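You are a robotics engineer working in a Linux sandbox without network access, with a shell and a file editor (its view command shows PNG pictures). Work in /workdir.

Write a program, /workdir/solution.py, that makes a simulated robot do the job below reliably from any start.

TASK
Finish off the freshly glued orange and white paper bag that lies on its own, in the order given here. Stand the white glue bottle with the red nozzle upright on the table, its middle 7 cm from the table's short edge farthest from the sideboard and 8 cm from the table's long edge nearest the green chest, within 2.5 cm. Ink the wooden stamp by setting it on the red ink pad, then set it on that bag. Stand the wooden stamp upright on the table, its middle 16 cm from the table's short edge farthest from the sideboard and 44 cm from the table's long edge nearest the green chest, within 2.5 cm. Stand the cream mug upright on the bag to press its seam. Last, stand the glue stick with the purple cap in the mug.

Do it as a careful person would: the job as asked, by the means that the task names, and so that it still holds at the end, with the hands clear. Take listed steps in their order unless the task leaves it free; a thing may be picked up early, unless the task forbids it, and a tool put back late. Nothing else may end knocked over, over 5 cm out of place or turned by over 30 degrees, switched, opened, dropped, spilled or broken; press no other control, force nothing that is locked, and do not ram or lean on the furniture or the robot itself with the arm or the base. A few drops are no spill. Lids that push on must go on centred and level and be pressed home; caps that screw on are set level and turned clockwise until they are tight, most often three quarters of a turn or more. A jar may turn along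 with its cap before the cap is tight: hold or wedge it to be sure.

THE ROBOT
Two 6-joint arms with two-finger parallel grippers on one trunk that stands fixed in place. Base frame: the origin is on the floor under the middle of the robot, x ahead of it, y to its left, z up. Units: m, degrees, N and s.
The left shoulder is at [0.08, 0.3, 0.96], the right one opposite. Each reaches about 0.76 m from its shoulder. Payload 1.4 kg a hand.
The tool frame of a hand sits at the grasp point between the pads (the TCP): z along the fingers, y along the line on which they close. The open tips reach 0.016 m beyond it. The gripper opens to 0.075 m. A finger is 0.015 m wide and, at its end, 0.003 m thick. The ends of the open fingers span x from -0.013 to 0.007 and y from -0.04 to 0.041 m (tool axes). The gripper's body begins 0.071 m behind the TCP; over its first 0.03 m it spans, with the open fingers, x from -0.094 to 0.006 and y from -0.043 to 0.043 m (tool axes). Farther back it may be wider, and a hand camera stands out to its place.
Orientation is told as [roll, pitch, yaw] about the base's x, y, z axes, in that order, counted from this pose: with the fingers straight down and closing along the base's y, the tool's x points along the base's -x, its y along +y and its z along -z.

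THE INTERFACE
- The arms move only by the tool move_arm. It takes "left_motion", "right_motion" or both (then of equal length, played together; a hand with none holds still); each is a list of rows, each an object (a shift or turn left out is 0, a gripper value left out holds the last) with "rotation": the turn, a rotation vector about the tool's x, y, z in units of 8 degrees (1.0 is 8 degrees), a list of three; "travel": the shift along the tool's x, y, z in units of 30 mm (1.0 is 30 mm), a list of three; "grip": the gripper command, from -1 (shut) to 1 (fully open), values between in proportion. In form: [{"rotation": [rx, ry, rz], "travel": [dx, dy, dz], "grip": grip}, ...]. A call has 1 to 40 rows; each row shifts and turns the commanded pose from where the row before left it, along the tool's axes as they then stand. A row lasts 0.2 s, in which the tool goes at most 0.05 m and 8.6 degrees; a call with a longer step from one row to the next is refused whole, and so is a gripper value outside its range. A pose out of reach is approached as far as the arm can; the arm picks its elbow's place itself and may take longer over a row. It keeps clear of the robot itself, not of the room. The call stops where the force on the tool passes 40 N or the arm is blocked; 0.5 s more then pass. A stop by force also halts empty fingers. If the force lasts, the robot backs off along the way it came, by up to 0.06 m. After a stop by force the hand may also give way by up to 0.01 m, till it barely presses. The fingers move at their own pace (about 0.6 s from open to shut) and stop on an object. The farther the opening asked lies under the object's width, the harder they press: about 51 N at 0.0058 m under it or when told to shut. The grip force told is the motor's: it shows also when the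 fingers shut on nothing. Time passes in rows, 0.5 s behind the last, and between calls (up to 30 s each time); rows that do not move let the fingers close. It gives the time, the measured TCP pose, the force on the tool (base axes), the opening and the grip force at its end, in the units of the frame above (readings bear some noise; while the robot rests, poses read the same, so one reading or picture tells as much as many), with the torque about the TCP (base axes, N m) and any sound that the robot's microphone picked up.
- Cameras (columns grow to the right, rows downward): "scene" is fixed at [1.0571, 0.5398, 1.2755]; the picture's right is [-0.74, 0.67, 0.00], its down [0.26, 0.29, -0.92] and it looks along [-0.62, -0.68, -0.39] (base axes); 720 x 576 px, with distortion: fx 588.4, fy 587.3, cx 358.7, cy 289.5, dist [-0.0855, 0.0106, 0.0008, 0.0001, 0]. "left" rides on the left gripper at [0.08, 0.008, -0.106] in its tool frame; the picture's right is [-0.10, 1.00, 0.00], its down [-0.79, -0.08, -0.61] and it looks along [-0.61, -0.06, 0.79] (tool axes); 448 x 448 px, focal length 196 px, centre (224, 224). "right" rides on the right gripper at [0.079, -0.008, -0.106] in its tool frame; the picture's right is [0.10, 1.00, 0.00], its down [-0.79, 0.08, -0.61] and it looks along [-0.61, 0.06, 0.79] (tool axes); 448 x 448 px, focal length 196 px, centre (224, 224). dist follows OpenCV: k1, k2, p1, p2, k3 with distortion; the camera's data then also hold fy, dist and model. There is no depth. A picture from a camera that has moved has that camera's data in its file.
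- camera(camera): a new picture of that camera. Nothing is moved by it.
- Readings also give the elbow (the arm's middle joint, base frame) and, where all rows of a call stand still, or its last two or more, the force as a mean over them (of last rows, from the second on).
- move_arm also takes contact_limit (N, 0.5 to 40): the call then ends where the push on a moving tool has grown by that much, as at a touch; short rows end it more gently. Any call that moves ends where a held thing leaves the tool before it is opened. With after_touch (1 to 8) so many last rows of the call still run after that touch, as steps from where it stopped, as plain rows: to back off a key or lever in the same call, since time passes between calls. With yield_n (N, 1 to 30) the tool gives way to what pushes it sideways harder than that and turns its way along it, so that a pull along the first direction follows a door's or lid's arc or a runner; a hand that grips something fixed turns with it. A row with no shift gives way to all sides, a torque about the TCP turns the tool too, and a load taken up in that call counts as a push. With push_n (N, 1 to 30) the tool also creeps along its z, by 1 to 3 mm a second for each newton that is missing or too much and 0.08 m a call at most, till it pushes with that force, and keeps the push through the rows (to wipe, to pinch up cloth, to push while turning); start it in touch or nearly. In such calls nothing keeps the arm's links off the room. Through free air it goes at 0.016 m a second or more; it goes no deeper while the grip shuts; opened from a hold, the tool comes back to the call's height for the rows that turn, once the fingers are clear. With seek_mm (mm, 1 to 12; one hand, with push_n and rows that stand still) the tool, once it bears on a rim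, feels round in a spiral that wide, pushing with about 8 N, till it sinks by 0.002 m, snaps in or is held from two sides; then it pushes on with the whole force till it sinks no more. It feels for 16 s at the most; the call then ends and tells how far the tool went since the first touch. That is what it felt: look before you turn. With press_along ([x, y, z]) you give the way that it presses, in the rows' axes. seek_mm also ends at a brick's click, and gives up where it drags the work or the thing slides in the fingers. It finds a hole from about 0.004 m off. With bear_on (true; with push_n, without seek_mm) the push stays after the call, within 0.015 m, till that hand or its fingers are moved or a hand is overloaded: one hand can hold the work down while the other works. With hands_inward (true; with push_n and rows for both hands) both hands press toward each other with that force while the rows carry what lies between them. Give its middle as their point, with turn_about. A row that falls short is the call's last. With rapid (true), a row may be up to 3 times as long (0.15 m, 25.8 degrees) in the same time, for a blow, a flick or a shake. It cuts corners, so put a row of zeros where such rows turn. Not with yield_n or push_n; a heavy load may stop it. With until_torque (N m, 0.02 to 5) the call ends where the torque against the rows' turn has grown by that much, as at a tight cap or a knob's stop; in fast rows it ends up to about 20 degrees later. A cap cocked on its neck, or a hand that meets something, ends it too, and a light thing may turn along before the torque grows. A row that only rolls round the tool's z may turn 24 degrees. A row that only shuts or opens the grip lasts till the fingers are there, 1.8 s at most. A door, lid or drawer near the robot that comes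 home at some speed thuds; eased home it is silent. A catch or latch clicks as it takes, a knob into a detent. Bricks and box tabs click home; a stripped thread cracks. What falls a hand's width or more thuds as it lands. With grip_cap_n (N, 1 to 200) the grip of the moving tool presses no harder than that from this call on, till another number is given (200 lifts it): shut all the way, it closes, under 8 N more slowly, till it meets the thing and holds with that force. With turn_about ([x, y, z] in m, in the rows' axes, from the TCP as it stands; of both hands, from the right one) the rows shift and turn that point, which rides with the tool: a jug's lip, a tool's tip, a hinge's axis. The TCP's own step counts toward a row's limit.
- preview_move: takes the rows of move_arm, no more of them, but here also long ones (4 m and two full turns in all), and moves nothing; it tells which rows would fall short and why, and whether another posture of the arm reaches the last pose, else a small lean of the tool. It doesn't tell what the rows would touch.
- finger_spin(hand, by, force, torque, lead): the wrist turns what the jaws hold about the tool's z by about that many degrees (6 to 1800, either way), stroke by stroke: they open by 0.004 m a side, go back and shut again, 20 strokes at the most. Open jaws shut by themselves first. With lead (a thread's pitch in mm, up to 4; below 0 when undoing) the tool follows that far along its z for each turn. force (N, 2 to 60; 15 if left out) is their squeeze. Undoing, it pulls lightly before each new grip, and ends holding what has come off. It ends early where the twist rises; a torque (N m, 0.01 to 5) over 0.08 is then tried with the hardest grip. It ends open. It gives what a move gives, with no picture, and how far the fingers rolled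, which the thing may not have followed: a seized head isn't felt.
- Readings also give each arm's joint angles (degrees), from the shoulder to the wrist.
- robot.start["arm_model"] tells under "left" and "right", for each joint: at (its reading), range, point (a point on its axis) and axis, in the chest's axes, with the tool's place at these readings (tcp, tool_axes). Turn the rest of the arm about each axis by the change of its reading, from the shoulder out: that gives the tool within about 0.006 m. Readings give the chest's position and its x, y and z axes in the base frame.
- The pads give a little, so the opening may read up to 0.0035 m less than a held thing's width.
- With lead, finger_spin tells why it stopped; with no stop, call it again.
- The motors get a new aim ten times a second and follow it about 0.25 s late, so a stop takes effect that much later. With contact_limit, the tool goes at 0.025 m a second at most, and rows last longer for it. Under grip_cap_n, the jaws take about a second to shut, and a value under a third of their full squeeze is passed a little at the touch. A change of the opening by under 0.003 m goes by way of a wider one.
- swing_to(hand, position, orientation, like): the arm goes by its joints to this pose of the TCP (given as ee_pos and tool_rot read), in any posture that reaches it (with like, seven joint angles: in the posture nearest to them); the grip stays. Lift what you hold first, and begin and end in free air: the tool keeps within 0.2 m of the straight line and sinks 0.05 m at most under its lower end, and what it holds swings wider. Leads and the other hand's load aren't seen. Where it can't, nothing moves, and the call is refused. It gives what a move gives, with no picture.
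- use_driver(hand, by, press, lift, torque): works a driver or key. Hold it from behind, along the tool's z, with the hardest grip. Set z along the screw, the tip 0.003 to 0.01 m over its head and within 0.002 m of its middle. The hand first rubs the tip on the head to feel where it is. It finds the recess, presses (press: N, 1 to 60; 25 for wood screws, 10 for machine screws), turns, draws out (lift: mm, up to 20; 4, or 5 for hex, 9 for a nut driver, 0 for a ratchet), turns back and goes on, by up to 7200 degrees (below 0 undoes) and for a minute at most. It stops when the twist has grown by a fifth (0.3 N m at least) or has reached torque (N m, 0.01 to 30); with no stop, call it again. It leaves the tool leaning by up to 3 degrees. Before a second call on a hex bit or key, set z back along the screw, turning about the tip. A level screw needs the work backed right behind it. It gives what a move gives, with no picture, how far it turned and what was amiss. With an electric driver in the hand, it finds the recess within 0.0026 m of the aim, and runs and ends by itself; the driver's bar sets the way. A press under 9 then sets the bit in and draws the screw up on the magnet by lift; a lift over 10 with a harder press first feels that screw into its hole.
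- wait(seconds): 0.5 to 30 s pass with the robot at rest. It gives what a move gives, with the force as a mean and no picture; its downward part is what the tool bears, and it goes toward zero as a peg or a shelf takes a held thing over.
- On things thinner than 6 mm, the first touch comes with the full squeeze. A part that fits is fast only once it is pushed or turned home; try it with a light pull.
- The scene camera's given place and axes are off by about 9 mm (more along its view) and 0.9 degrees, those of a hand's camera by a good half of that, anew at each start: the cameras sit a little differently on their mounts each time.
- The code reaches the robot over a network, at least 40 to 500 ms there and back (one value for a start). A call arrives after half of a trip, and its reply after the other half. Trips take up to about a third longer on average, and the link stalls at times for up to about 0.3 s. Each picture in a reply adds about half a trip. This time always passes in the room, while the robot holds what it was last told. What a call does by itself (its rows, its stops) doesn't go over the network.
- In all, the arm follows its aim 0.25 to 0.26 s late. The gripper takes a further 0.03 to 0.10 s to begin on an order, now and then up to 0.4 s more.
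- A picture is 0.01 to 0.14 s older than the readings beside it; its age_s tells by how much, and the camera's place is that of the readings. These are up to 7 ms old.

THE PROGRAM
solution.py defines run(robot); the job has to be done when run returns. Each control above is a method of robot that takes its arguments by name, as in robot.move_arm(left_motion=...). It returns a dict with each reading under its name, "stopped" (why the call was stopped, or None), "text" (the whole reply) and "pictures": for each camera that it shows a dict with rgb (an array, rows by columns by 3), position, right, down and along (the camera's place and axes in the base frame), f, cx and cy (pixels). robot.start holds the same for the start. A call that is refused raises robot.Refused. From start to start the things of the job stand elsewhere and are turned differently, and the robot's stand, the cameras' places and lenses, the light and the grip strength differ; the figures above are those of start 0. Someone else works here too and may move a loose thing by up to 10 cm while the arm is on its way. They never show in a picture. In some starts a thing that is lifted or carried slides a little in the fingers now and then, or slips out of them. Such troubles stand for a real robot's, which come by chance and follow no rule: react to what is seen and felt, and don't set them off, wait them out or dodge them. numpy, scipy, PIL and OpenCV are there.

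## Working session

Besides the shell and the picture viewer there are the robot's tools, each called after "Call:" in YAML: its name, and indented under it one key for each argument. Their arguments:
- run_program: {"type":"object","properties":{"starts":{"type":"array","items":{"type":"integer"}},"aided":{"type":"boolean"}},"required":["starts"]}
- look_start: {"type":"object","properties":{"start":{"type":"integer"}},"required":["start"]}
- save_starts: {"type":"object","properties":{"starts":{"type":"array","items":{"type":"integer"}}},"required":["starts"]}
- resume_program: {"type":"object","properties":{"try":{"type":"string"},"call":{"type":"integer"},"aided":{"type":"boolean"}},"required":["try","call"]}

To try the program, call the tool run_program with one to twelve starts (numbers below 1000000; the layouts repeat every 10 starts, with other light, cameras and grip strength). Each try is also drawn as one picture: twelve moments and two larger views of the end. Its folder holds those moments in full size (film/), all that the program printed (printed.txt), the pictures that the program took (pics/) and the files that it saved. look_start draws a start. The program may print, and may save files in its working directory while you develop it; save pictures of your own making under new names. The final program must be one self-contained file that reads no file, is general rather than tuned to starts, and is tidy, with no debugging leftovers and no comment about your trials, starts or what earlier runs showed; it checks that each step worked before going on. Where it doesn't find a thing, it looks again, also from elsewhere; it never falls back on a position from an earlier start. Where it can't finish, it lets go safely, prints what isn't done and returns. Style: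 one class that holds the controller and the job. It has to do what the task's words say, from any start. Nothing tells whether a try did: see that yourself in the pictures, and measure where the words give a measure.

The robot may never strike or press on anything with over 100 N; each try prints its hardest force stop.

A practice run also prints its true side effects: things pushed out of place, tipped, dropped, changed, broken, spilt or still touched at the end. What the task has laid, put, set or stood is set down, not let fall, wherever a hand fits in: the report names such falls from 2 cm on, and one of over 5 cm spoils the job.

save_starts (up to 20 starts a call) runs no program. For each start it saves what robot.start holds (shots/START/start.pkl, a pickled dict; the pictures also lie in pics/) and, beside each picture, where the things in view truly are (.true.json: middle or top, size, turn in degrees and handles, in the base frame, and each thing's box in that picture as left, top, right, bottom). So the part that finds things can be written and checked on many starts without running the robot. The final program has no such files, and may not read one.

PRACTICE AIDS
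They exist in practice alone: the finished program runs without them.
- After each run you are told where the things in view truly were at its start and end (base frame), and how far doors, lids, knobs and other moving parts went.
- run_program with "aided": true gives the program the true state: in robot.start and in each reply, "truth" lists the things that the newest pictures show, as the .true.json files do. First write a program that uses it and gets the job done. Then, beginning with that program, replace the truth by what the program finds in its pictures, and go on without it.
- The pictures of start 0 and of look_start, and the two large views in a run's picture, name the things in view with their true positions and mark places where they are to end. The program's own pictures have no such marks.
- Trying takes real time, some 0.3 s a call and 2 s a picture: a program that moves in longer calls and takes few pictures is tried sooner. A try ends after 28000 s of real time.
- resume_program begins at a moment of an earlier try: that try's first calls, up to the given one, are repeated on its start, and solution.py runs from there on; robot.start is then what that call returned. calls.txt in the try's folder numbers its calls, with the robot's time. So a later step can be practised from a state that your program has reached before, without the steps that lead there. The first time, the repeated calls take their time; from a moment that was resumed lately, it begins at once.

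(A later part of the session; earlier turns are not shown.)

```bash
cd /workdir; sed -n 155,200p dev/p5.py; cat dev/p1.py
```

```text
                point = self.random.choice(GRID[self.within(thing, 0.1 + 0.03 * effort) & reachable])
            else:
                point = self.apply(hint, thing.middle)[0]
            looks = looks[-1:] + self.look_around(point)
            hint = self.recognise(thing, looks + [self.take_view("scene")], effort)

    def missing(self):
        return [thing for thing in self.things.values() if thing.missing]

    def find_missing(self):
        for thing in self.missing():
            self.find(thing)

    def find_with_load(self, arm):
        """Looks for what is missing from a little higher up, without tilting the load."""
        views = []
        for rise in (0, 0.04, 0.04):
            if arm.load and self.missing():
                self.withdraw(arm, rise * UP)
                views = views[::2] + self.observe(arm)
                for thing in self.missing():
                    self.recognise(thing, views)

    def survey(self):
        """Looks over all that the arms reach, calibrates on the pictures and finds the things and the table."""
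        self.scenes = [self.make_view("scene", self.robot.start["pictures"]["scene"])]
        views = [self.make_view(hand, self.robot.start["pictures"][hand]) for hand in HANDS]
        for _ in range(3):
            for arm in self.uncalibrated():
                side = np.array([1, np.sign(arm.base[1]), 1])
                for target, eye in SURVEY:
                    views += self.look_at(side * (*target, TABLE_TOP), side * eye, [arm])
            self.park(*self.arms.values())
            scene = self.take_view("scene")
            self.calibrate(views)
            if not self.uncalibrated():
                break
        else:
            raise RuntimeError("I cannot match the cameras' pictures")
        views.append(scene)
        self.map_cloth(views)
        for thing in self.things.values():
            self.find(thing, views)
            if thing.missing:
                raise RuntimeError(f"I cannot find the {thing.name}")
        bag = self.things["bag"].pose[:3, 3]
    # ------------------------------------------------------------------ the things' shapes

    @staticmethod
    def lathe(colour, profile, half=(1, 1), squareness=2, sides=24):
        """A convex part: rings at the profile's (height, radius), stretched by half."""
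        angle = (np.arange(sides) + 0.5) * 2 * np.pi / sides
        ring = np.c_[np.cos(angle), np.sin(angle)]
        ring = np.sign(ring) * np.abs(ring) ** (2 / squareness) * half
        rings = np.array([np.c_[ring * radius, np.full(sides, z)] for z, radius in profile])
        return Record(colour=colour, rings=rings, corners=rings.reshape(-1, 3))

    @staticmethod
    def hold(height, width, opening, force, leans, radius=0, first=0, step=15, backs=(0,), cost=0):
        """A place to pinch a thing; first and step give the fingers' azimuths, backs how far they stop short."""
        return Record(height=height, width=width, opening=opening, force=force, leans=leans, radius=radius,
                      first=np.radians(first), step=np.radians(step), backs=backs, cost=cost)

    def build_thing(self, name, parts, sure, key, rests, holds=(), labels=()):
        """sure is the agreement with pictures that counts as found, key the point that is searched for
        first, and rests are the (turn, height) in which the thing can rest."""
        surface, probes = [], {}
        for part in parts:
            for low, high in zip(part.rings, part.rings[1:]):
                steps = int(np.linalg.norm(high - low, axis=1).max() / 0.003) + 2
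                surface.append(np.linspace(low, high, steps).reshape(-1, 3))
            outer = part.rings[np.ptp(part.rings, axis=1).any(1)]
            rings = np.linspace(outer[0], outer[-1], 3)[:, ::outer.shape[1] // 6].reshape(-1, 3)
            inner = 0.7 * rings + 0.3 * rings.mean(0)
            probes.setdefault(part.colour, []).extend(inner if np.ptp(inner) > 0.09 or part is parts[0] else inner[::3])
        surface = np.concatenate(surface)
        surface = surface[np.unique(np.rint(surface / 0.003), axis=0, return_index=True)[1]]
        foot = np.ptp(parts[0].corners, axis=0) / 2 + (0.013, 0.013, 0)
        surround = [foot * (x, y, 1) for x in np.linspace(-1, 1, 5) for y in np.linspace(-1, 1, 5) if 1 in (abs(x), abs(y))]
        rests = [self.pose((0, 0, height), np.radians(turn)) for turn, height in rests]
        return Record(name=name, parts=parts, surface=surface, tree=cKDTree(surface), surround=np.array(surround),
                      probes={colour: np.array(points) for colour, points in probes.items()}, key=np.array(key),
                      middle=(surface.min(0) + surface.max(0)) / 2, rests=rests, flat=not holds, holds=holds,
                      round=np.ptp(np.ptp(surface[:, :2], axis=0)) < 0.005, labels=labels, sure=sure,
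                      pose=None, held=False, missing=True, placed=False)

    def build_things(self):
        """Each thing's origin is in the middle of its foot, with z along its upright axis."""
        lathe, upright = self.lathe, ((0, 0, 0), 0)
        bottle = [
            lathe("white", [(0, 0), (0, 0.86), (0.005, 1), (0.076, 1), (0.083, 0.86), (0.088, 0.55)],
                  (0.0265, 0.015), 3.2, 36),
            lathe("white", [(0.088, 0.015), (0.103, 0.015), (0.103, 0)]),
            lathe("red", [(0.108, 0.0085), (0.12, 0.0075), (0.133, 0.004), (0.135, 0.002)], sides=12)]
        stamp = [
            lathe("wood", [(0.004, 0), (0.004, 1), (0.018, 1), (0.018, 0)], (0.03, 0.0148), 12, 36),
            lathe("wood", [(0.018, 0.0085), (0.036, 0.007)], sides=12),
            lathe("wood", [(0.036, 0.007), (0.05, 0.0127), (0.058, 0.0155), (0.065, 0.016),
                           (0.072, 0.0125), (0.078, 0.002)])]
        stamp_labels = [Record(corners=np.array(list(itertools.product((-0.026, 0.026), [side], (0.003, 0.0165)))),
                               facing=np.array([0, side, 0])) for side in (-0.015, 0.015)]
        mug = [lathe("cream", [(0, 0), (0, 0.036), (0.005, 0.039), (0.095, 0.039), (0.095, 0.0345),
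                               (MUG_FLOOR, 0.0345), (MUG_FLOOR, 0)], sides=64)]
        bow = np.array([(0.039, 0, 0.075), (0.059, 0, 0.075), (0.072, 0, 0.059), (0.069, 0, 0.038),
                        (0.055, 0, 0.024), (0.039, 0, 0.021)])
        for start, end in zip(bow, bow[1:]):
            tube = lathe("cream", [(0, 0.0052), (np.linalg.norm(end - start), 0.0052)], sides=12)
            place = self.pose(start, (0, np.arctan2(*(end - start)[::2]), 0))
            mug.append(Record(colour="cream", rings=self.apply(place, tube.rings),
                              corners=self.apply(place, tube.corners)))
        stick = [lathe("pale", [(0, 0), (0, 0.0122), (0.059, 0.0122)]),
                 lathe("purple", [(0.059, 0.012), (0.094, 0.012), (0.097, 0.009), (0.097, 0)])]
        pad = [lathe("ink", [(0, 1), (0, 1), (0, 0)], (0.0517, 0.033), 60)]
        bag = [lathe("paper", [(0, 1), (0, 1), (0, 0)], (0.0825, 0.0525), 200)]
        leans = np.arange(-64, 65, 8)
        bottle_holds = [self.hold(height, width, FULL_OPENING, 25, np.arange(-110, 111, 5), first=first, step=180,
                                  backs=(0.002, 0.006, 0.009), cost=8 * abs(height - 0.05))
                        for height in (0.048, 0.062) for first, width in ((90, 0.053), (0, 0.03))]
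        things = [
            self.build_thing("glue stick", stick, 0.5, (0, 0, 0.078), [upright, ((90, 0, 0), 0.012)],
                             [self.hold(0.084, 0.024, 0.06, 25, leans, backs=(0.002, 0.007)),
                              self.hold(0.084, 0.024, 0.038, 25, leans, backs=(0.007,), cost=1)]),
            self.build_thing("glue bottle", bottle, 0.55, (0, 0, 0.118),
                             [upright, ((90, 0, 0), 0.015), ((0, 90, 0), 0.0265)], bottle_holds),
            self.build_thing("stamp", stamp, 0.55, (0, 0, 0.06), [upright, ((88, 0, 0), 0.0148), ((0, 104, 0), 0.032)],
                             [self.hold(0.063, 0.032, 0.068, 40, leans, backs=(-0.002, 0.005))], stamp_labels),
            self.build_thing("mug", mug, 0.62, (0, 0, 0.06), [upright, ((90, 0, 0), 0.039)],
                             [self.hold(0.082, 0.006, 0.036, 200, leans, radius=0.0367)]),
            self.build_thing("ink pad", pad, 0.75, (0, 0, 0), [((0, 0, 0), 0.014)]),
            self.build_thing("bag", bag, 0.86, (0, 0, 0), [((0, 0, 0), 0.002)])]
        return {thing.name: thing for thing in things}

    # ------------------------------------------------------------------ the arms' model

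    def build_arm(self, hand):
        model = self.reading["arm_model"][hand]
        points, axes = np.array(model["point"])[JOINTS], np.array(model["axis"])[JOINTS]
        angles, sense = np.radians(model["at"])[JOINTS], np.sign(axes[0, 2])
        outward = np.array([np.cos(sense * angles[0]), np.sin(sense * angles[0]), 0])
        forearm = points[3] - points[2]
        wrist = points[4] + axes[4] * ((points[5] - points[4]) @ axes[4])
        tool = self.read_pose(hand)
        first = len(SCENE_SPREAD) + len(ARM_SPREAD) * HANDS.index(hand)
        mount = np.linalg.inv(tool) @ self.camera_pose(self.reading["pictures"][hand])
        return Record(
            hand=hand, sense=sense, limits=np.radians(model["range"])[JOINTS],
            base=np.r_[points[0, :2], points[1, 2]] + self.reading["chest position"],
            shoulder=(points[1] - points[0]) @ outward, upper=np.linalg.norm(points[2] - points[1]),
            fore=np.linalg.norm(forearm), wrist=np.linalg.norm(wrist - points[3]),
            kink=np.arctan2(forearm @ outward, forearm[2]) - angles[1] - angles[2],
            tcp=np.array(model["tool_axes"]) @ (model["tcp"] - wrist),
            errors=np.arange(first, first + len(ARM_SPREAD)), given_mount=mount, mount=mount,
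            command=tool, residual=(np.zeros(3), np.zeros(6)), load=None, hold=None, grasp=None)

    def read_pose(self, hand):
        turn = Rotation.from_euler("xyz", self.reading[hand + "_tool_rot"], degrees=True)
        return self.pose(self.reading[hand + "_ee_pos"], axes=turn.as_matrix() * [-1, 1, -1])

    def opening(self, arm):
        return self.reading[arm.hand + "_grip_width"]

    def chain(self, arm, angles):
        """For joint angles (... x 6): a point on and the direction of each axis, and the tool's pose."""
        swing, roll, spin = (arm.sense * angles[..., i, None] for i in (0, 4, 5))
        outward = np.concatenate([np.cos(swing), np.sin(swing), 0 * swing], -1)
        across = np.cross(UP, outward)
        slopes = np.cumsum(angles[..., 1:4], -1)

        def along(slope):
            return np.sin(slope)[..., None] * outward + np.cos(slope)[..., None] * UP

        shoulder = arm.base + arm.shoulder * outward
        elbow = shoulder + arm.upper * along(slopes[..., 0])
        bend = elbow + arm.fore * along(slopes[..., 1] + arm.kink)
        wrist = bend + arm.wrist * along(slopes[..., 2])
        hinge = along(slopes[..., 2] + np.pi / 2)
        roll = roll - arm.sense * np.pi / 2
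        z = np.cos(roll) * along(slopes[..., 2]) - np.sin(roll) * across
        x = np.cos(spin) * hinge + np.sin(spin) * np.cross(z, hinge)
        axes = np.stack([x, np.cross(z, x), z], -1)
        points = np.stack([arm.base + 0 * wrist, shoulder, elbow, bend, wrist, wrist], -2)
        directions = np.stack([UP + 0 * z, across, across, across, hinge, z], -2)
        return points, directions, self.pose(wrist + axes @ arm.tcp, axes=axes)

    @staticmethod
    def solve(arm, poses):
        """Joint angles for tool poses, and how far they stay from any limit (below 0: out of reach)."""
        x, z = poses[..., :3, 0], poses[..., :3, 2]
        wrist = poses[..., :3, 3] - poses[..., :3, :3] @ arm.tcp - arm.base
        swing = np.arctan2(wrist[..., 1], wrist[..., 0])
        cos, sin = np.cos(swing), np.sin(swing)
        slope = np.arctan2(z[..., 0] * cos + z[..., 1] * sin, z[..., 2]) % (2 * np.pi)
        roll = np.pi / 2 - arm.sense * np.arcsin(np.clip(z[..., 1] * cos - z[..., 0] * sin, -1, 1))
        hinge = np.stack([np.cos(slope) * cos, np.cos(slope) * sin, -np.sin(slope)], -1)
        spin = arm.sense * np.arctan2((np.cross(hinge, x) * z).sum(-1), (hinge * x).sum(-1))
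        out = np.hypot(wrist[..., 0], wrist[..., 1]) - arm.shoulder - arm.wrist * np.sin(slope)
        height = wrist[..., 2] - arm.wrist * np.cos(slope)
        stretch = (out ** 2 + height ** 2 - arm.upper ** 2 - arm.fore ** 2) / (2 * arm.upper * arm.fore)
        fold = np.arccos(np.clip(stretch, -1, 1))
        lean = np.arctan2(out, height) - np.arctan2(arm.fore * np.sin(fold), arm.upper + arm.fore * np.cos(fold))
        elbow = fold - arm.kink
        angles = np.stack([arm.sense * swing, lean, elbow, slope - lean - elbow, roll, spin], -1)
        slack = np.minimum(angles - arm.limits[:, 0], arm.limits[:, 1] - angles).min(-1)
        return angles, np.minimum(slack, (fold - 0.25) / 2.5)

    def error_effects(self, arm, read):
        """How each of the arm's errors displaces the tool from where it is read (6 x errors)."""
        points, directions, _ = self.chain(arm, self.solve(arm, read)[0])
        twists = np.c_[np.cross(directions, read[:3, 3] - points), directions]
        masses = [(1.4, points[1:3].mean(0)), (1.0, points[2:4].mean(0)), (0.8, points[4]),
                  (0.8, points[4] + 0.07 * directions[5])]
        sag = [twists[joint] * sum(np.cross(place - points[joint], -9.8 * mass * UP) @ directions[joint]
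                                   for mass, place in masses[joint - 1:]) for joint in range(1, 5)]
        return np.c_[twists.T, np.array(sag).T, np.kron(np.eye(2), read[:3, :3])]

    def tool_error(self, arm, read):
        """The calibrated error, with what the last picture showed beyond it if that was taken nearby."""
        place, residual = arm.residual
        nearness = np.exp(-(np.linalg.norm(read[:3, 3] - place) / 0.15) ** 2)
        return self.error_effects(arm, read) @ self.error[arm.errors] + nearness * residual

    def tool(self, arm):
        """Where the tool truly is."""
        read = self.read_pose(arm.hand)
        return self.displaced(read, self.tool_error(arm, read))

    def as_read(self, arm, pose):
        """What the arm reads when its tool truly is at pose."""
        read = pose
        for _ in range(2):
            read = self.displaced(pose, -self.tool_error(arm, read))
        return read

    @staticmethod
    def gripper_parts(opening):
        """The gripper as convex parts in the tool frame; only the fingers' outlines are exact."""
        def finger(side, colour, *sections):
            corners = [(x, side * (opening / 2 + y), z) for z, back, thick, back_thick in sections
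                       for x, y in ((0.003, 0), (0.003, thick), (back, 0), (back, back_thick))]
            return Record(colour=colour, corners=np.array(corners))

        def block(*spans):
            return Record(colour=None, corners=np.array(list(itertools.product(*spans))))

        tip, waist, root = (0.016, -0.002, 0.0028, 0.0025), (-0.04, -0.041, 0.022, 0.008), (-0.062, -0.09, 0.029, 0.02)
        return ([finger(side, "steel", tip, waist) for side in (-1, 1)]
                + [finger(side, None, waist, root) for side in (-1, 1)]
                + [block((0.003, -0.09), (-0.052, 0.052), (-0.056, -0.09)),
                   block((-0.012, -0.07), (-0.03, 0.03), (-0.09, -0.15))])

    @staticmethod
    def hand_spheres(opening):
        """Spheres (x, y, z, radius) in the tool frame that fill the fingers, body and camera."""
        spheres = []
        for z in (0.014, 0.009, 0.004, -0.002, -0.009, -0.017, -0.026, -0.037, -0.05):
            radius = np.interp(-z, (-0.016, 0.05), (0.0015, 0.013))
            back = np.interp(-z, (-0.016, 0, 0.037, 0.05), (-0.006, -0.014, -0.045, -0.08))
            count = int((0.005 - back - 2 * radius) / max(1.4 * radius, 0.004)) + 2
            for x, side in itertools.product(np.linspace(back + radius, 0.005 - radius, count), (-1, 1)):
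                spheres.append((x, side * (opening / 2 + radius), z, radius))
        spheres += [(x, y, -0.074, 0.026) for x in np.linspace(-0.078, -0.012, 4)
                    for y in np.linspace(-0.04, 0.04, 5)]
        spheres += [(-0.044, 0, z, 0.04) for z in (-0.1, -0.125, -0.15, -0.175)]
        spheres += [(x, 0, -0.108, 0.016) for x in (0, 0.02, 0.04, 0.06)]
        return np.array(spheres + [(0.085, 0, -0.109, 0.027), (-0.08, 0, -0.1, 0.032)])

    def arm_spheres(self, arm, poses, opening):
        """Centres (poses x spheres x 3) and radii of spheres that fill the hand and the forearm."""
        hand = self.hand_spheres(opening)
        points, directions, _ = self.chain(arm, self.solve(arm, poses)[0])
        links = np.linspace(points[:, 3], points[:, 2], 6, axis=1)
        motor = points[:, 4:5] - 0.06 * directions[:, 4:5]
        centres = np.concatenate([self.apply(poses, hand[:, :3]), links, motor], 1)
        return centres, np.r_[hand[:, 3], np.full(7, 0.05)]
```

```bash
cd /workdir; cat dev/p3.py
```

```text
    # ------------------------------------------------------------------ finding things

    def colour(self, view, name):
        """How much each pixel looks like the named material (0 to 1); "shades" is for finding edges."""
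        if not view.colours:
            level = np.log(self.balanced(view) + 6)
            red, yellow = level[..., 0] - level[..., 1], level[..., 1] - level[..., 2]
            view.colours["shades"] = np.stack([level.max(-1), 2 * red, 2 * yellow], -1)
        if name not in view.colours:
            light, red, yellow = np.moveaxis(view.colours["shades"] / (1, 2, 2), -1, 0)

            def band(values, low, high, soft=0.06):
                return np.clip(np.minimum(values - low, high - values) / soft + 0.5, 0, 1)

            def white():
                pale = np.maximum(band(yellow, 0.09, 0.7) * band(light, 3.6, 9, 0.3), band(light, 4.95, 9, 0.25))
                return band(red, -0.1, 0.17) * band(yellow, -0.08, 0.7) * pale

            view.colours[name] = {
                "white": white,
                "pale": lambda: band(red, -0.07, 0.19) * band(yellow, -0.14, 0.4) * band(light, 3.6, 9, 0.6),
                "cream": lambda: band(red, -0.02, 0.23) * band(yellow, -0.06, 0.44) * band(light, 3.5, 9, 0.3)
                * np.maximum(band(yellow, 0.1, 9), 0.6 * band(light, 5.45, 9, 0.1)),
                "wood": lambda: band(red, 0.18, 0.53) * band(yellow, 0.25, 0.76),
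                "purple": lambda: band(red, 0.08, 0.65) * band(yellow, -1, -0.2, 0.1),
                "red": lambda: band(red, 0.65, 9, 0.2) * band(yellow, -0.25, 0.4),
                "ink": lambda: band(red, 0.29, 1.5, 0.1) * band(yellow, -0.04, 0.21),
                "paper": lambda: np.maximum(white(), band(red, 0.05, 0.75) * band(yellow, 0.2, 9)),
                "steel": lambda: band(red, -0.08, 0.3) * band(yellow, -0.08, 0.36) * band(light, 0, 4.7, 0.6),
            }[name]().astype(np.float32)
        return view.colours[name]

    def unhidden(self, view, thing, pose):
        """The view's free pixels, less the thing's labels and where other known things stand in front of it."""
        eye = view.pose[:3, 3]
        own_eye = self.apply(np.linalg.inv(pose), eye)[0]
        labels = [label for label in thing.labels if (own_eye - label.corners[0]) @ label.facing > 0]
        hidden = self.silhouette(view, labels, pose)
        distance = np.linalg.norm(own_eye - thing.middle)
        for other in self.things.values() if thing.name in self.things else ():
            if other is thing or other.pose is None or other.flat or other.missing:
                continue
            nested = "mug" in (thing.name, other.name) and np.linalg.norm((pose - other.pose)[:2, 3]) < 0.035
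            nearer = np.linalg.norm(self.apply(other.pose, other.middle)[0] - eye) < distance
            if thing.flat or nested or nearer:
                cover = cv2.dilate(self.silhouette(view, other.parts, other.pose), np.ones((3, 3)))
                if nested and other.name == "mug" and not thing.flat:
                    cover &= 1 - self.silhouette(view, [Record(corners=other.parts[0].rings[4])], other.pose)
                hidden |= cover
        return view.free * (1 - hidden)

    def colour_groups(self, view, thing, pose):
        """The thing's parts by colour, the nearest first; those without a colour count as nearest of all."""
        def distance(parts):
            return np.linalg.norm(self.apply(pose, parts[0].corners.mean(0)) - view.pose[:3, 3]) * bool(parts[0].colour)

        colours = dict.fromkeys(part.colour for part in thing.parts)
        return sorted(([part for part in thing.parts if part.colour == colour] for colour in colours), key=distance)

    def part_outline(self, view, part, pose):
        """Evenly spaced points on a part's outline: in space, in the picture, and their outward normals."""
        corners = self.apply(pose, part.corners)
        pixels, depth = self.project(view, corners)
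        if depth.min() < 0.01:
            return (), (), ()
        hull = cv2.convexHull(pixels.astype(np.float32), returnPoints=False)[:, 0]
        sides = pixels[np.roll(hull, -1)] - pixels[hull]
        lengths = np.linalg.norm(sides, axis=1) + 1e-9
        marks = np.arange(0.5, lengths.sum(), max(2.5, lengths.sum() / 150))
        side = np.searchsorted(np.cumsum(lengths), marks)
        share = ((np.cumsum(lengths)[side] - marks) / lengths[side])[:, None]
        points = share * corners[hull[side]] + (1 - share) * corners[np.roll(hull, -1)[side]]
        return points, self.project(view, points)[0], sides[side, ::-1] * (1, -1) / lengths[side, None]

    def outline(self, view, thing, pose, free):
        """What shows of the outline of each of the thing's colours: points, pixels, normals and the colour."""
        covered, found = np.zeros_like(free, np.float32), []
        for parts in self.colour_groups(view, thing, pose):
            covered = np.maximum(covered, self.silhouette(view, parts, pose))
            for part in parts if parts[0].colour else ():
                points, pixels, normals = self.part_outline(view, part, pose)
                if len(points):
                    beside = pixels[:, None] + normals[:, None] * np.array([[2.0], [-2.0]])
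                    keep = (self.sample(covered, beside)[:, 0] < 0.5) & (self.sample(free, beside).min(1) > 0.9)
                    if keep.any():
                        found.append((points[keep], pixels[keep], normals[keep], part.colour))
        return found

    def edge_profiles(self, view, pixels, normals, colour, reach):
        """At half-pixel steps along each normal: how much the picture looks like the rim of that material."""
        steps = np.arange(-reach - 4, reach + 4.1, 0.5)
        places = pixels[:, None] + normals[:, None] * steps[:, None]
        inside = self.sample(np.ones_like(view.free), places) > 0.99
        along = normals[:, None, ::-1] * (1, -1)
        shades = sum(self.sample(self.colour(view, "shades"), places + k * along) for k in (-1, 0, 1)) / 3
        member = cv2.blur(self.sample(self.colour(view, colour), places), (5, 1))
        change = np.linalg.norm(shades[:, 9:-7] - shades[:, 7:-9], axis=-1) * inside[:, 11:-5] * inside[:, 5:-11]
        return steps[8:-8], change / (change + 0.15) * (0.1 + member[:, 3:-13]) * (1 - 0.5 * member[:, 13:-3]), change

    def nearest_edges(self, view, part, distance, pivot):
        """For a part's outline points: how they move with the part, the gap to an edge, its weight and tolerance."""
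        points, pixels, normals, colour = part
        span = int(np.clip(distance * view.focal[0] / np.median(self.project(view, points)[1]), 2, 24))
        steps, profiles, contrast = self.edge_profiles(view, pixels, normals, colour, span)
        best = np.clip((profiles * np.exp(-0.5 * (steps / span) ** 2)).argmax(1), 2, len(steps) - 3)
        around = best[:, None] + np.arange(-2, 3)
        sharp = np.take_along_axis(contrast, around, 1) ** 3 + 1e-12
        slope = np.stack([((self.project(view, points + 1e-4 * axis)[0] - pixels) * normals).sum(1)
                          for axis in np.eye(3)], 1) / 1e-4
        return ((slope[:, None] @ self.point_motion(points, pivot))[:, 0], (steps[around] * sharp).sum(1) / sharp.sum(1),
                profiles[np.arange(len(best)), best] ** 2, np.full(len(best), 0.6 + 0.2 * span))

    def fit(self, thing, pose, views, spread, reach=0.008, frame=None):
        """Moves the thing's outline onto the edges in the views, and tells how well it then agrees with them.

        spread tells how far it may have to shift along and turn about the axes of frame.
        """
        frame = self.pose(pose[:3, 3]) if frame is None else frame
        start, spread, change = pose, np.array(spread), np.zeros(6)
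        frees = [self.unhidden(view, thing, pose) for view in views]
        for distance in np.geomspace(reach, 0.0015, 6):
            pivot = self.apply(frame, change[:3])[0]
            edges = [self.nearest_edges(view, part, distance, pivot)
                     for view, free in zip(views, frees) for part in self.outline(view, thing, pose, free)]
            if not edges:
                return start, None
            rows, gaps, weights, tolerance = map(np.concatenate, zip(*edges))
            rows, step = rows @ np.kron(np.eye(2), frame[:3, :3]), np.zeros(6)
            for widening in (3, 2, 1, 1, 1):
                trust = weights / (1 + ((gaps - rows @ step) / (widening * tolerance)) ** 2) ** 2 / tolerance ** 2
                step = np.linalg.solve(rows.T @ (rows * trust[:, None]) + np.diag(spread ** -2.0),
                                       rows.T @ (trust * gaps) - change / spread ** 2)
            change += step
            pose = frame @ self.pose(change[:3], change[3:]) @ np.linalg.inv(frame) @ start
        return pose, self.agreement(thing, pose, views)

    def colour_areas(self, view, thing, pose, free):
        """For each of the thing's colours of which a fair share shows: the pixels that should have it."""
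        for parts in self.colour_groups(view, thing, pose):
            whole = self.silhouette(view, parts, pose)
            area, free = whole * free, (1 - whole) * free
            if parts[0].colour and area.sum() > max(8, 0.3 * whole.sum() * (parts[0] is not thing.parts[0])):
                yield parts[0].colour, area

    def agreement(self, thing, pose, views):
        """How well the thing at this pose agrees with the views (0 to 1); None if too little of it shows."""
        rims, matches = [], {part.colour: [(0.7, 2)] for part in thing.parts if part.colour}
        for view in views:
            free = self.unhidden(view, thing, pose)
            edges = [self.edge_profiles(view, pixels, normals, colour, 1)[1].max(1)
                     for _, pixels, normals, colour in self.outline(view, thing, pose, free)]
            if sum(map(len, edges)) >= 12:
                edges = np.concatenate(edges)
                rims.append((np.clip(edges / 0.35, 0, 1).mean(), np.sqrt(len(edges))))
                for colour, area in self.colour_areas(view, thing, pose, free):
                    matches[colour].append(((area * self.colour(view, colour)).sum() / area.sum(), np.sqrt(area.sum())))

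        def mean(pairs):
            return np.average([value for value, _ in pairs], weights=[weight for _, weight in pairs])

        return mean(rims) * np.prod([mean(pairs) for pairs in matches.values()]) ** (1 / len(matches)) if rims else None

    def shows(self, view, thing, pose):
        """Whether the view would show enough of the thing at this pose to judge by."""
        sight = view.pose[:3, 3] - pose[:3, 3]
        if thing.flat and sight[2] < 0.28 * np.linalg.norm(sight):
            return False
        pixels = self.project(view, self.apply(pose, thing.surface[::5]))[0]
        return self.sample(self.unhidden(view, thing, pose), pixels[None]).mean() > 0.3

    def confirmed(self, thing, pose, views):
        """Whether two views each show the thing at this pose; one alone cannot tell near from far."""
        return sum(self.shows(view, thing, pose) and (self.agreement(thing, pose, [view]) or 0) > 0.75 * thing.sure
                   for view in views) >= 2

    def colour_votes(self, views, colour, points):
        """For points (n x m x 3): the share of the views in which each has that colour."""
        votes, seen = 0, 0.3
        for view in views:
            pixels = self.project(view, points.astype(np.float32))[0]
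            free = self.sample(view.free, pixels)
            votes, seen = votes + free * self.sample(self.colour(view, colour), pixels), seen + free
        return votes / seen

    def colour_score(self, thing, poses, views):
        """How well the thing's colours agree with the views in each pose, and stop at its sides."""
        score = np.prod([self.colour_votes(views, colour, self.apply(poses, points)).mean(1)
                         for colour, points in thing.probes.items()], 0) ** (1 / len(thing.probes))
        return score * (1 - (1 if thing.flat else 0.5) * self.surrounded(thing, poses, views))

    def surrounded(self, thing, poses, views):
        """How much of the thing's own colour lies all round it in each pose."""
        return self.colour_votes(views, thing.parts[0].colour, self.apply(poses, thing.surround)).mean(1)

    def ground(self, points):
        """The height of the table, or of the pad or the bag, under these points."""
        heights = np.full(points.shape[:-1], TABLE_TOP)
        for thing in self.things.values():
            if thing.flat and thing.pose is not None:
                local = self.apply(np.linalg.inv(thing.pose), points)
                heights[(np.abs(local[..., :2]) < thing.surface.max(0)[:2]).all(-1)] = thing.pose[2, 3]
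        return heights

    def within(self, thing, radius):
        """The cloth's grid cells within radius of the thing's last place, or all if it has not been seen yet."""
        if thing.pose is None:
            return self.on_cloth
        return self.on_cloth & (np.linalg.norm((GRID - self.apply(thing.pose, thing.key))[..., :2], axis=-1) < radius)

    def candidates(self, thing, views, radius):
        """The resting poses, within radius of its last place, in which the thing's colours agree best with the views."""
        places = GRID[::3, ::3].astype(float)
        if not thing.flat:
            places[..., 2] = self.ground(places)
        allowed = self.within(thing, radius)[::3, ::3]
        girth = np.ptp(thing.parts[-1].corners if len(thing.probes) > 1 else thing.surface, axis=0)[:2].min()
        beside = max(0.005, girth / 7) * np.array(list(itertools.product(range(-2, 3), range(-2, 3), [0])))

        def best_tries(rest, spots, turns, count):
            turned = self.pose(turn=turns[:, None] * UP) @ rest
            turned = self.shifted(turned, -self.apply(turned, thing.key)[:, 0] * (1, 1, 0))
            tries = (self.pose(spots.reshape(-1, 1, 3)) @ turned).reshape(-1, 4, 4)
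            scores, middles = self.colour_score(thing, tries, views), self.apply(tries, thing.middle)[:, 0]
            for _ in range(count):
                best = scores.argmax()
                yield scores[best], tries[best], spots.reshape(-1, 3)[best // len(turns)], turns[best % len(turns)]
                scores[np.linalg.norm(middles - middles[best], axis=1) < max(0.02, girth / 2)] = 0

        found, turns = [], np.radians(np.arange(0, 180 if thing.flat else 360, 12))
        for rest in thing.rests:
            votes = self.colour_votes(views, thing.parts[-1].colour, places + self.apply(rest, thing.key)[0, 2] * UP)
            votes = self.blur(votes, girth / (12 * CELL)) - 0.7 * self.blur(votes, girth / (3 * CELL))
            peaks = allowed & (votes == cv2.dilate(votes, np.ones((5, 5)))) & (votes > 0.02)
            if peaks.any():
                spots = places[peaks][np.argsort(-votes[peaks])[:14], None] + beside
                for _, _, spot, turn in best_tries(rest, spots, turns, 4):
                    found += best_tries(rest, spot + 0.4 * beside, turn + np.radians([-8, -4, 0, 4, 8]), 1)
        found.sort(key=lambda entry: -entry[0])
        return [pose for score, pose, _, _ in found[:5] if score > 0.6 * found[0][0]]

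    def guesses(self, thing):
        """Where a thing that was seen before may well be: under its last place, and the stick also in the mug."""
        if thing.pose is None or thing.flat:
            return [] if thing.pose is None else [thing.pose]
        points = self.apply(thing.pose, thing.surface)
        poses = [self.shifted(thing.pose, (self.ground(points) - points[:, 2]).max() * UP)]
        mug = self.things["mug"].pose
        if thing.name == "glue stick" and np.linalg.norm((mug - thing.pose)[:2, 3]) < 0.15:
            floor = mug @ self.pose(MUG_FLOOR * UP)
            leaning = self.pose((-0.024, 0, 0.006), (0, 0.5, 0))
            poses += [floor, *(floor @ self.pose(turn=np.radians(np.arange(0, 360, 45))[:, None] * UP) @ leaning)]
        return poses

    def fit_resting(self, thing, pose, views, turn=0.3):
        """Fits a thing that rests on the table or on something flat; one that lies may also lie askew."""
        standing = [0.01, 0.01, 0.0007, 0.003, 0.003, 0.001 if thing.round else turn]
        return self.fit(thing, pose, views, standing if pose[2, 2] > 0.99 else [0.01, 0.01, 0.002, 0.03, 0.03, turn])

    def may_rest(self, thing, pose):
        return -0.004 < self.apply(pose, thing.surface)[:, 2].min() - TABLE_TOP < CLUTTER_HEIGHT

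    def pierces_mug(self, thing, pose):
        """Whether the thing at this pose would pass through the mug's wall."""
        mug = self.things["mug"]
        if thing is mug or thing.flat or mug.missing:
            return False
        core = self.apply(np.linalg.inv(mug.pose) @ pose, np.linspace(0.015 * UP, thing.key, 20))
        return self.distance(mug.tree, core).min() < 0.005

    def find_handle(self, mug, pose, views):
        """The mug turned so that its handle lies on the most edges."""
        handle = Record(parts=[Record(colour=None, corners=mug.parts[0].corners)] + mug.parts[1:])
        frees = [self.unhidden(view, mug, pose) for view in views]

        def evidence(turned):
            return sum((np.clip(self.edge_profiles(view, pixels, normals, colour, 2)[1].max(1), 0, 0.5) - 0.22).sum()
                       for view, free in zip(views, frees)
                       for _, pixels, normals, colour in self.outline(view, handle, turned, free))

        return max(pose @ self.pose(turn=np.radians(np.arange(0, 360, 9))[:, None] * UP), key=evidence)

    def search(self, thing, views, radius):
        """The confirmed pose that agrees best with the views, and how well; else the best hint, and 0."""
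        starts = self.candidates(thing, views, radius) + self.guesses(thing)
        fits = [self.fit_resting(thing, pose, views) for pose in starts]
        if thing.flat:
            fits = [fit for fit in fits if self.surrounded(thing, fit[0][None], views) < 0.4]
        elif thing.pose is not None and len(views) > 1:  # it may have come to rest on top of other things
            loose = [self.fit(thing, pose, views, [0.01] * 3 + [0.15] * 3, 0.012) for pose in starts]
            fits += [(pose, 0.9 * quality) for pose, quality in loose if quality and self.may_rest(thing, pose)]
        fits = sorted((fit for fit in fits if fit[1] and not self.pierces_mug(thing, fit[0])), key=lambda fit: -fit[1])
        for pose, quality in fits:
            if self.confirmed(thing, pose, views):
                if thing.name == "mug":
                    pose = self.fit(thing, self.find_handle(thing, pose, views), views,
                                    [0.003, 0.003, 0.001, 0.01, 0.01, 0.2], 0.004)[0]
                return pose, quality
        return fits[0][0] if fits else None, 0

    # ------------------------------------------------------------------ the table

    def map_cloth(self, views):
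        """Notes where bare cloth was seen, and the region that it spans."""
        self.cloth = np.max([self.plan_view(view).inner for view in views], 0) > 0
        solid = cv2.morphologyEx(np.uint8(self.cloth), cv2.MORPH_OPEN, np.ones((9, 9)))
        if not solid.any():
            raise RuntimeError("I do not see the table")
        bounds = cv2.fillConvexPoly(solid, cv2.convexHull(cv2.findNonZero(solid)), 1)
        self.on_cloth = cv2.dilate(bounds, np.ones((21, 21))) > 0

    def find_table(self, views, work):
        """The table's corner by the work: x along the short edge, y along the long edge by the chest.

        The cloth hangs down, so an edge is only taken from cameras that look at it from above the table.
        None if the views do not show both edges.
        """
        plans = [self.plan_view(view) for view in views]
        cells = [(GRID[plan.layout > 0][::3, :2], GRID[plan.seen & (plan.layout <= 0)][::3, :2]) for plan in plans]

        def edge(direction):
            inward = np.array([np.cos(direction), np.sin(direction)])
            bins = work[:2] @ inward + np.arange(-0.5, 0, 0.001)
            cloth, bare = np.zeros((2, len(bins) - 1))
            for view, (inside, outside) in zip(views, cells):
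                visible = bins[1:] < view.pose[:2, 3] @ inward - 0.005
                for total, points in ((cloth, inside), (bare, outside)):
                    close = np.linalg.norm(points - work[:2], axis=1) < 0.5
                    total += visible * np.histogram(points[close] @ inward, bins)[0]
            window = np.ones(8)
            within = np.convolve(cloth, window)[7:]
            beyond = np.convolve(cloth, window)[:-7]
            score = np.minimum(within - 2 * beyond, np.convolve(bare, window)[:-7]) - 0.3 * (np.cumsum(cloth) - beyond)
            return score.max(), bins[score.argmax()], inward

        def corner(direction):
            return np.sqrt(max(edge(direction)[0], 0) * max(edge(direction + np.pi / 2)[0], 0))

        direction = max(np.radians(np.arange(-135, 135, 3)), key=corner)
        for step in (0.5, 0.1):
            direction = max(direction + np.radians(np.arange(-5, 6) * step), key=corner)
        edges = edge(direction), edge(direction + np.pi / 2)
        if min(score for score, _, _ in edges) < 40:
            return None
        place = sum((offset - EDGE_ROUNDING) * inward for _, offset, inward in edges)
        return self.pose(np.r_[place, TABLE_TOP], direction * UP)

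    def map_clutter(self):
        """Takes whatever covers the cloth, apart from the job's things, to be a low obstacle."""
        covered = self.on_cloth & (self.apply(np.linalg.inv(self.table), GRID)[..., :2] > 0.02).all(-1) & ~self.cloth
        for thing in self.things.values():
            cells = (self.apply(thing.pose, thing.surface) - GRID[0, 0])[:, 1::-1] / CELL
            footprint = cv2.fillConvexPoly(np.zeros(covered.shape, np.uint8), cv2.convexHull(np.int32(cells)), 1)
            beneath = cv2.dilate(footprint, np.ones((11, 11))) > 0
            covered &= ~beneath
            if not thing.flat:
                self.cloth |= footprint > 0
        covered = cv2.morphologyEx(np.uint8(covered), cv2.MORPH_OPEN, np.ones((9, 9)))
        inner = cv2.erode(covered, np.ones((7, 7)))[::3, ::3] > 0
        self.clutter = np.concatenate([GRID[::3, ::3][inner] + height * UP for height in (0.008, CLUTTER_HEIGHT)])
```

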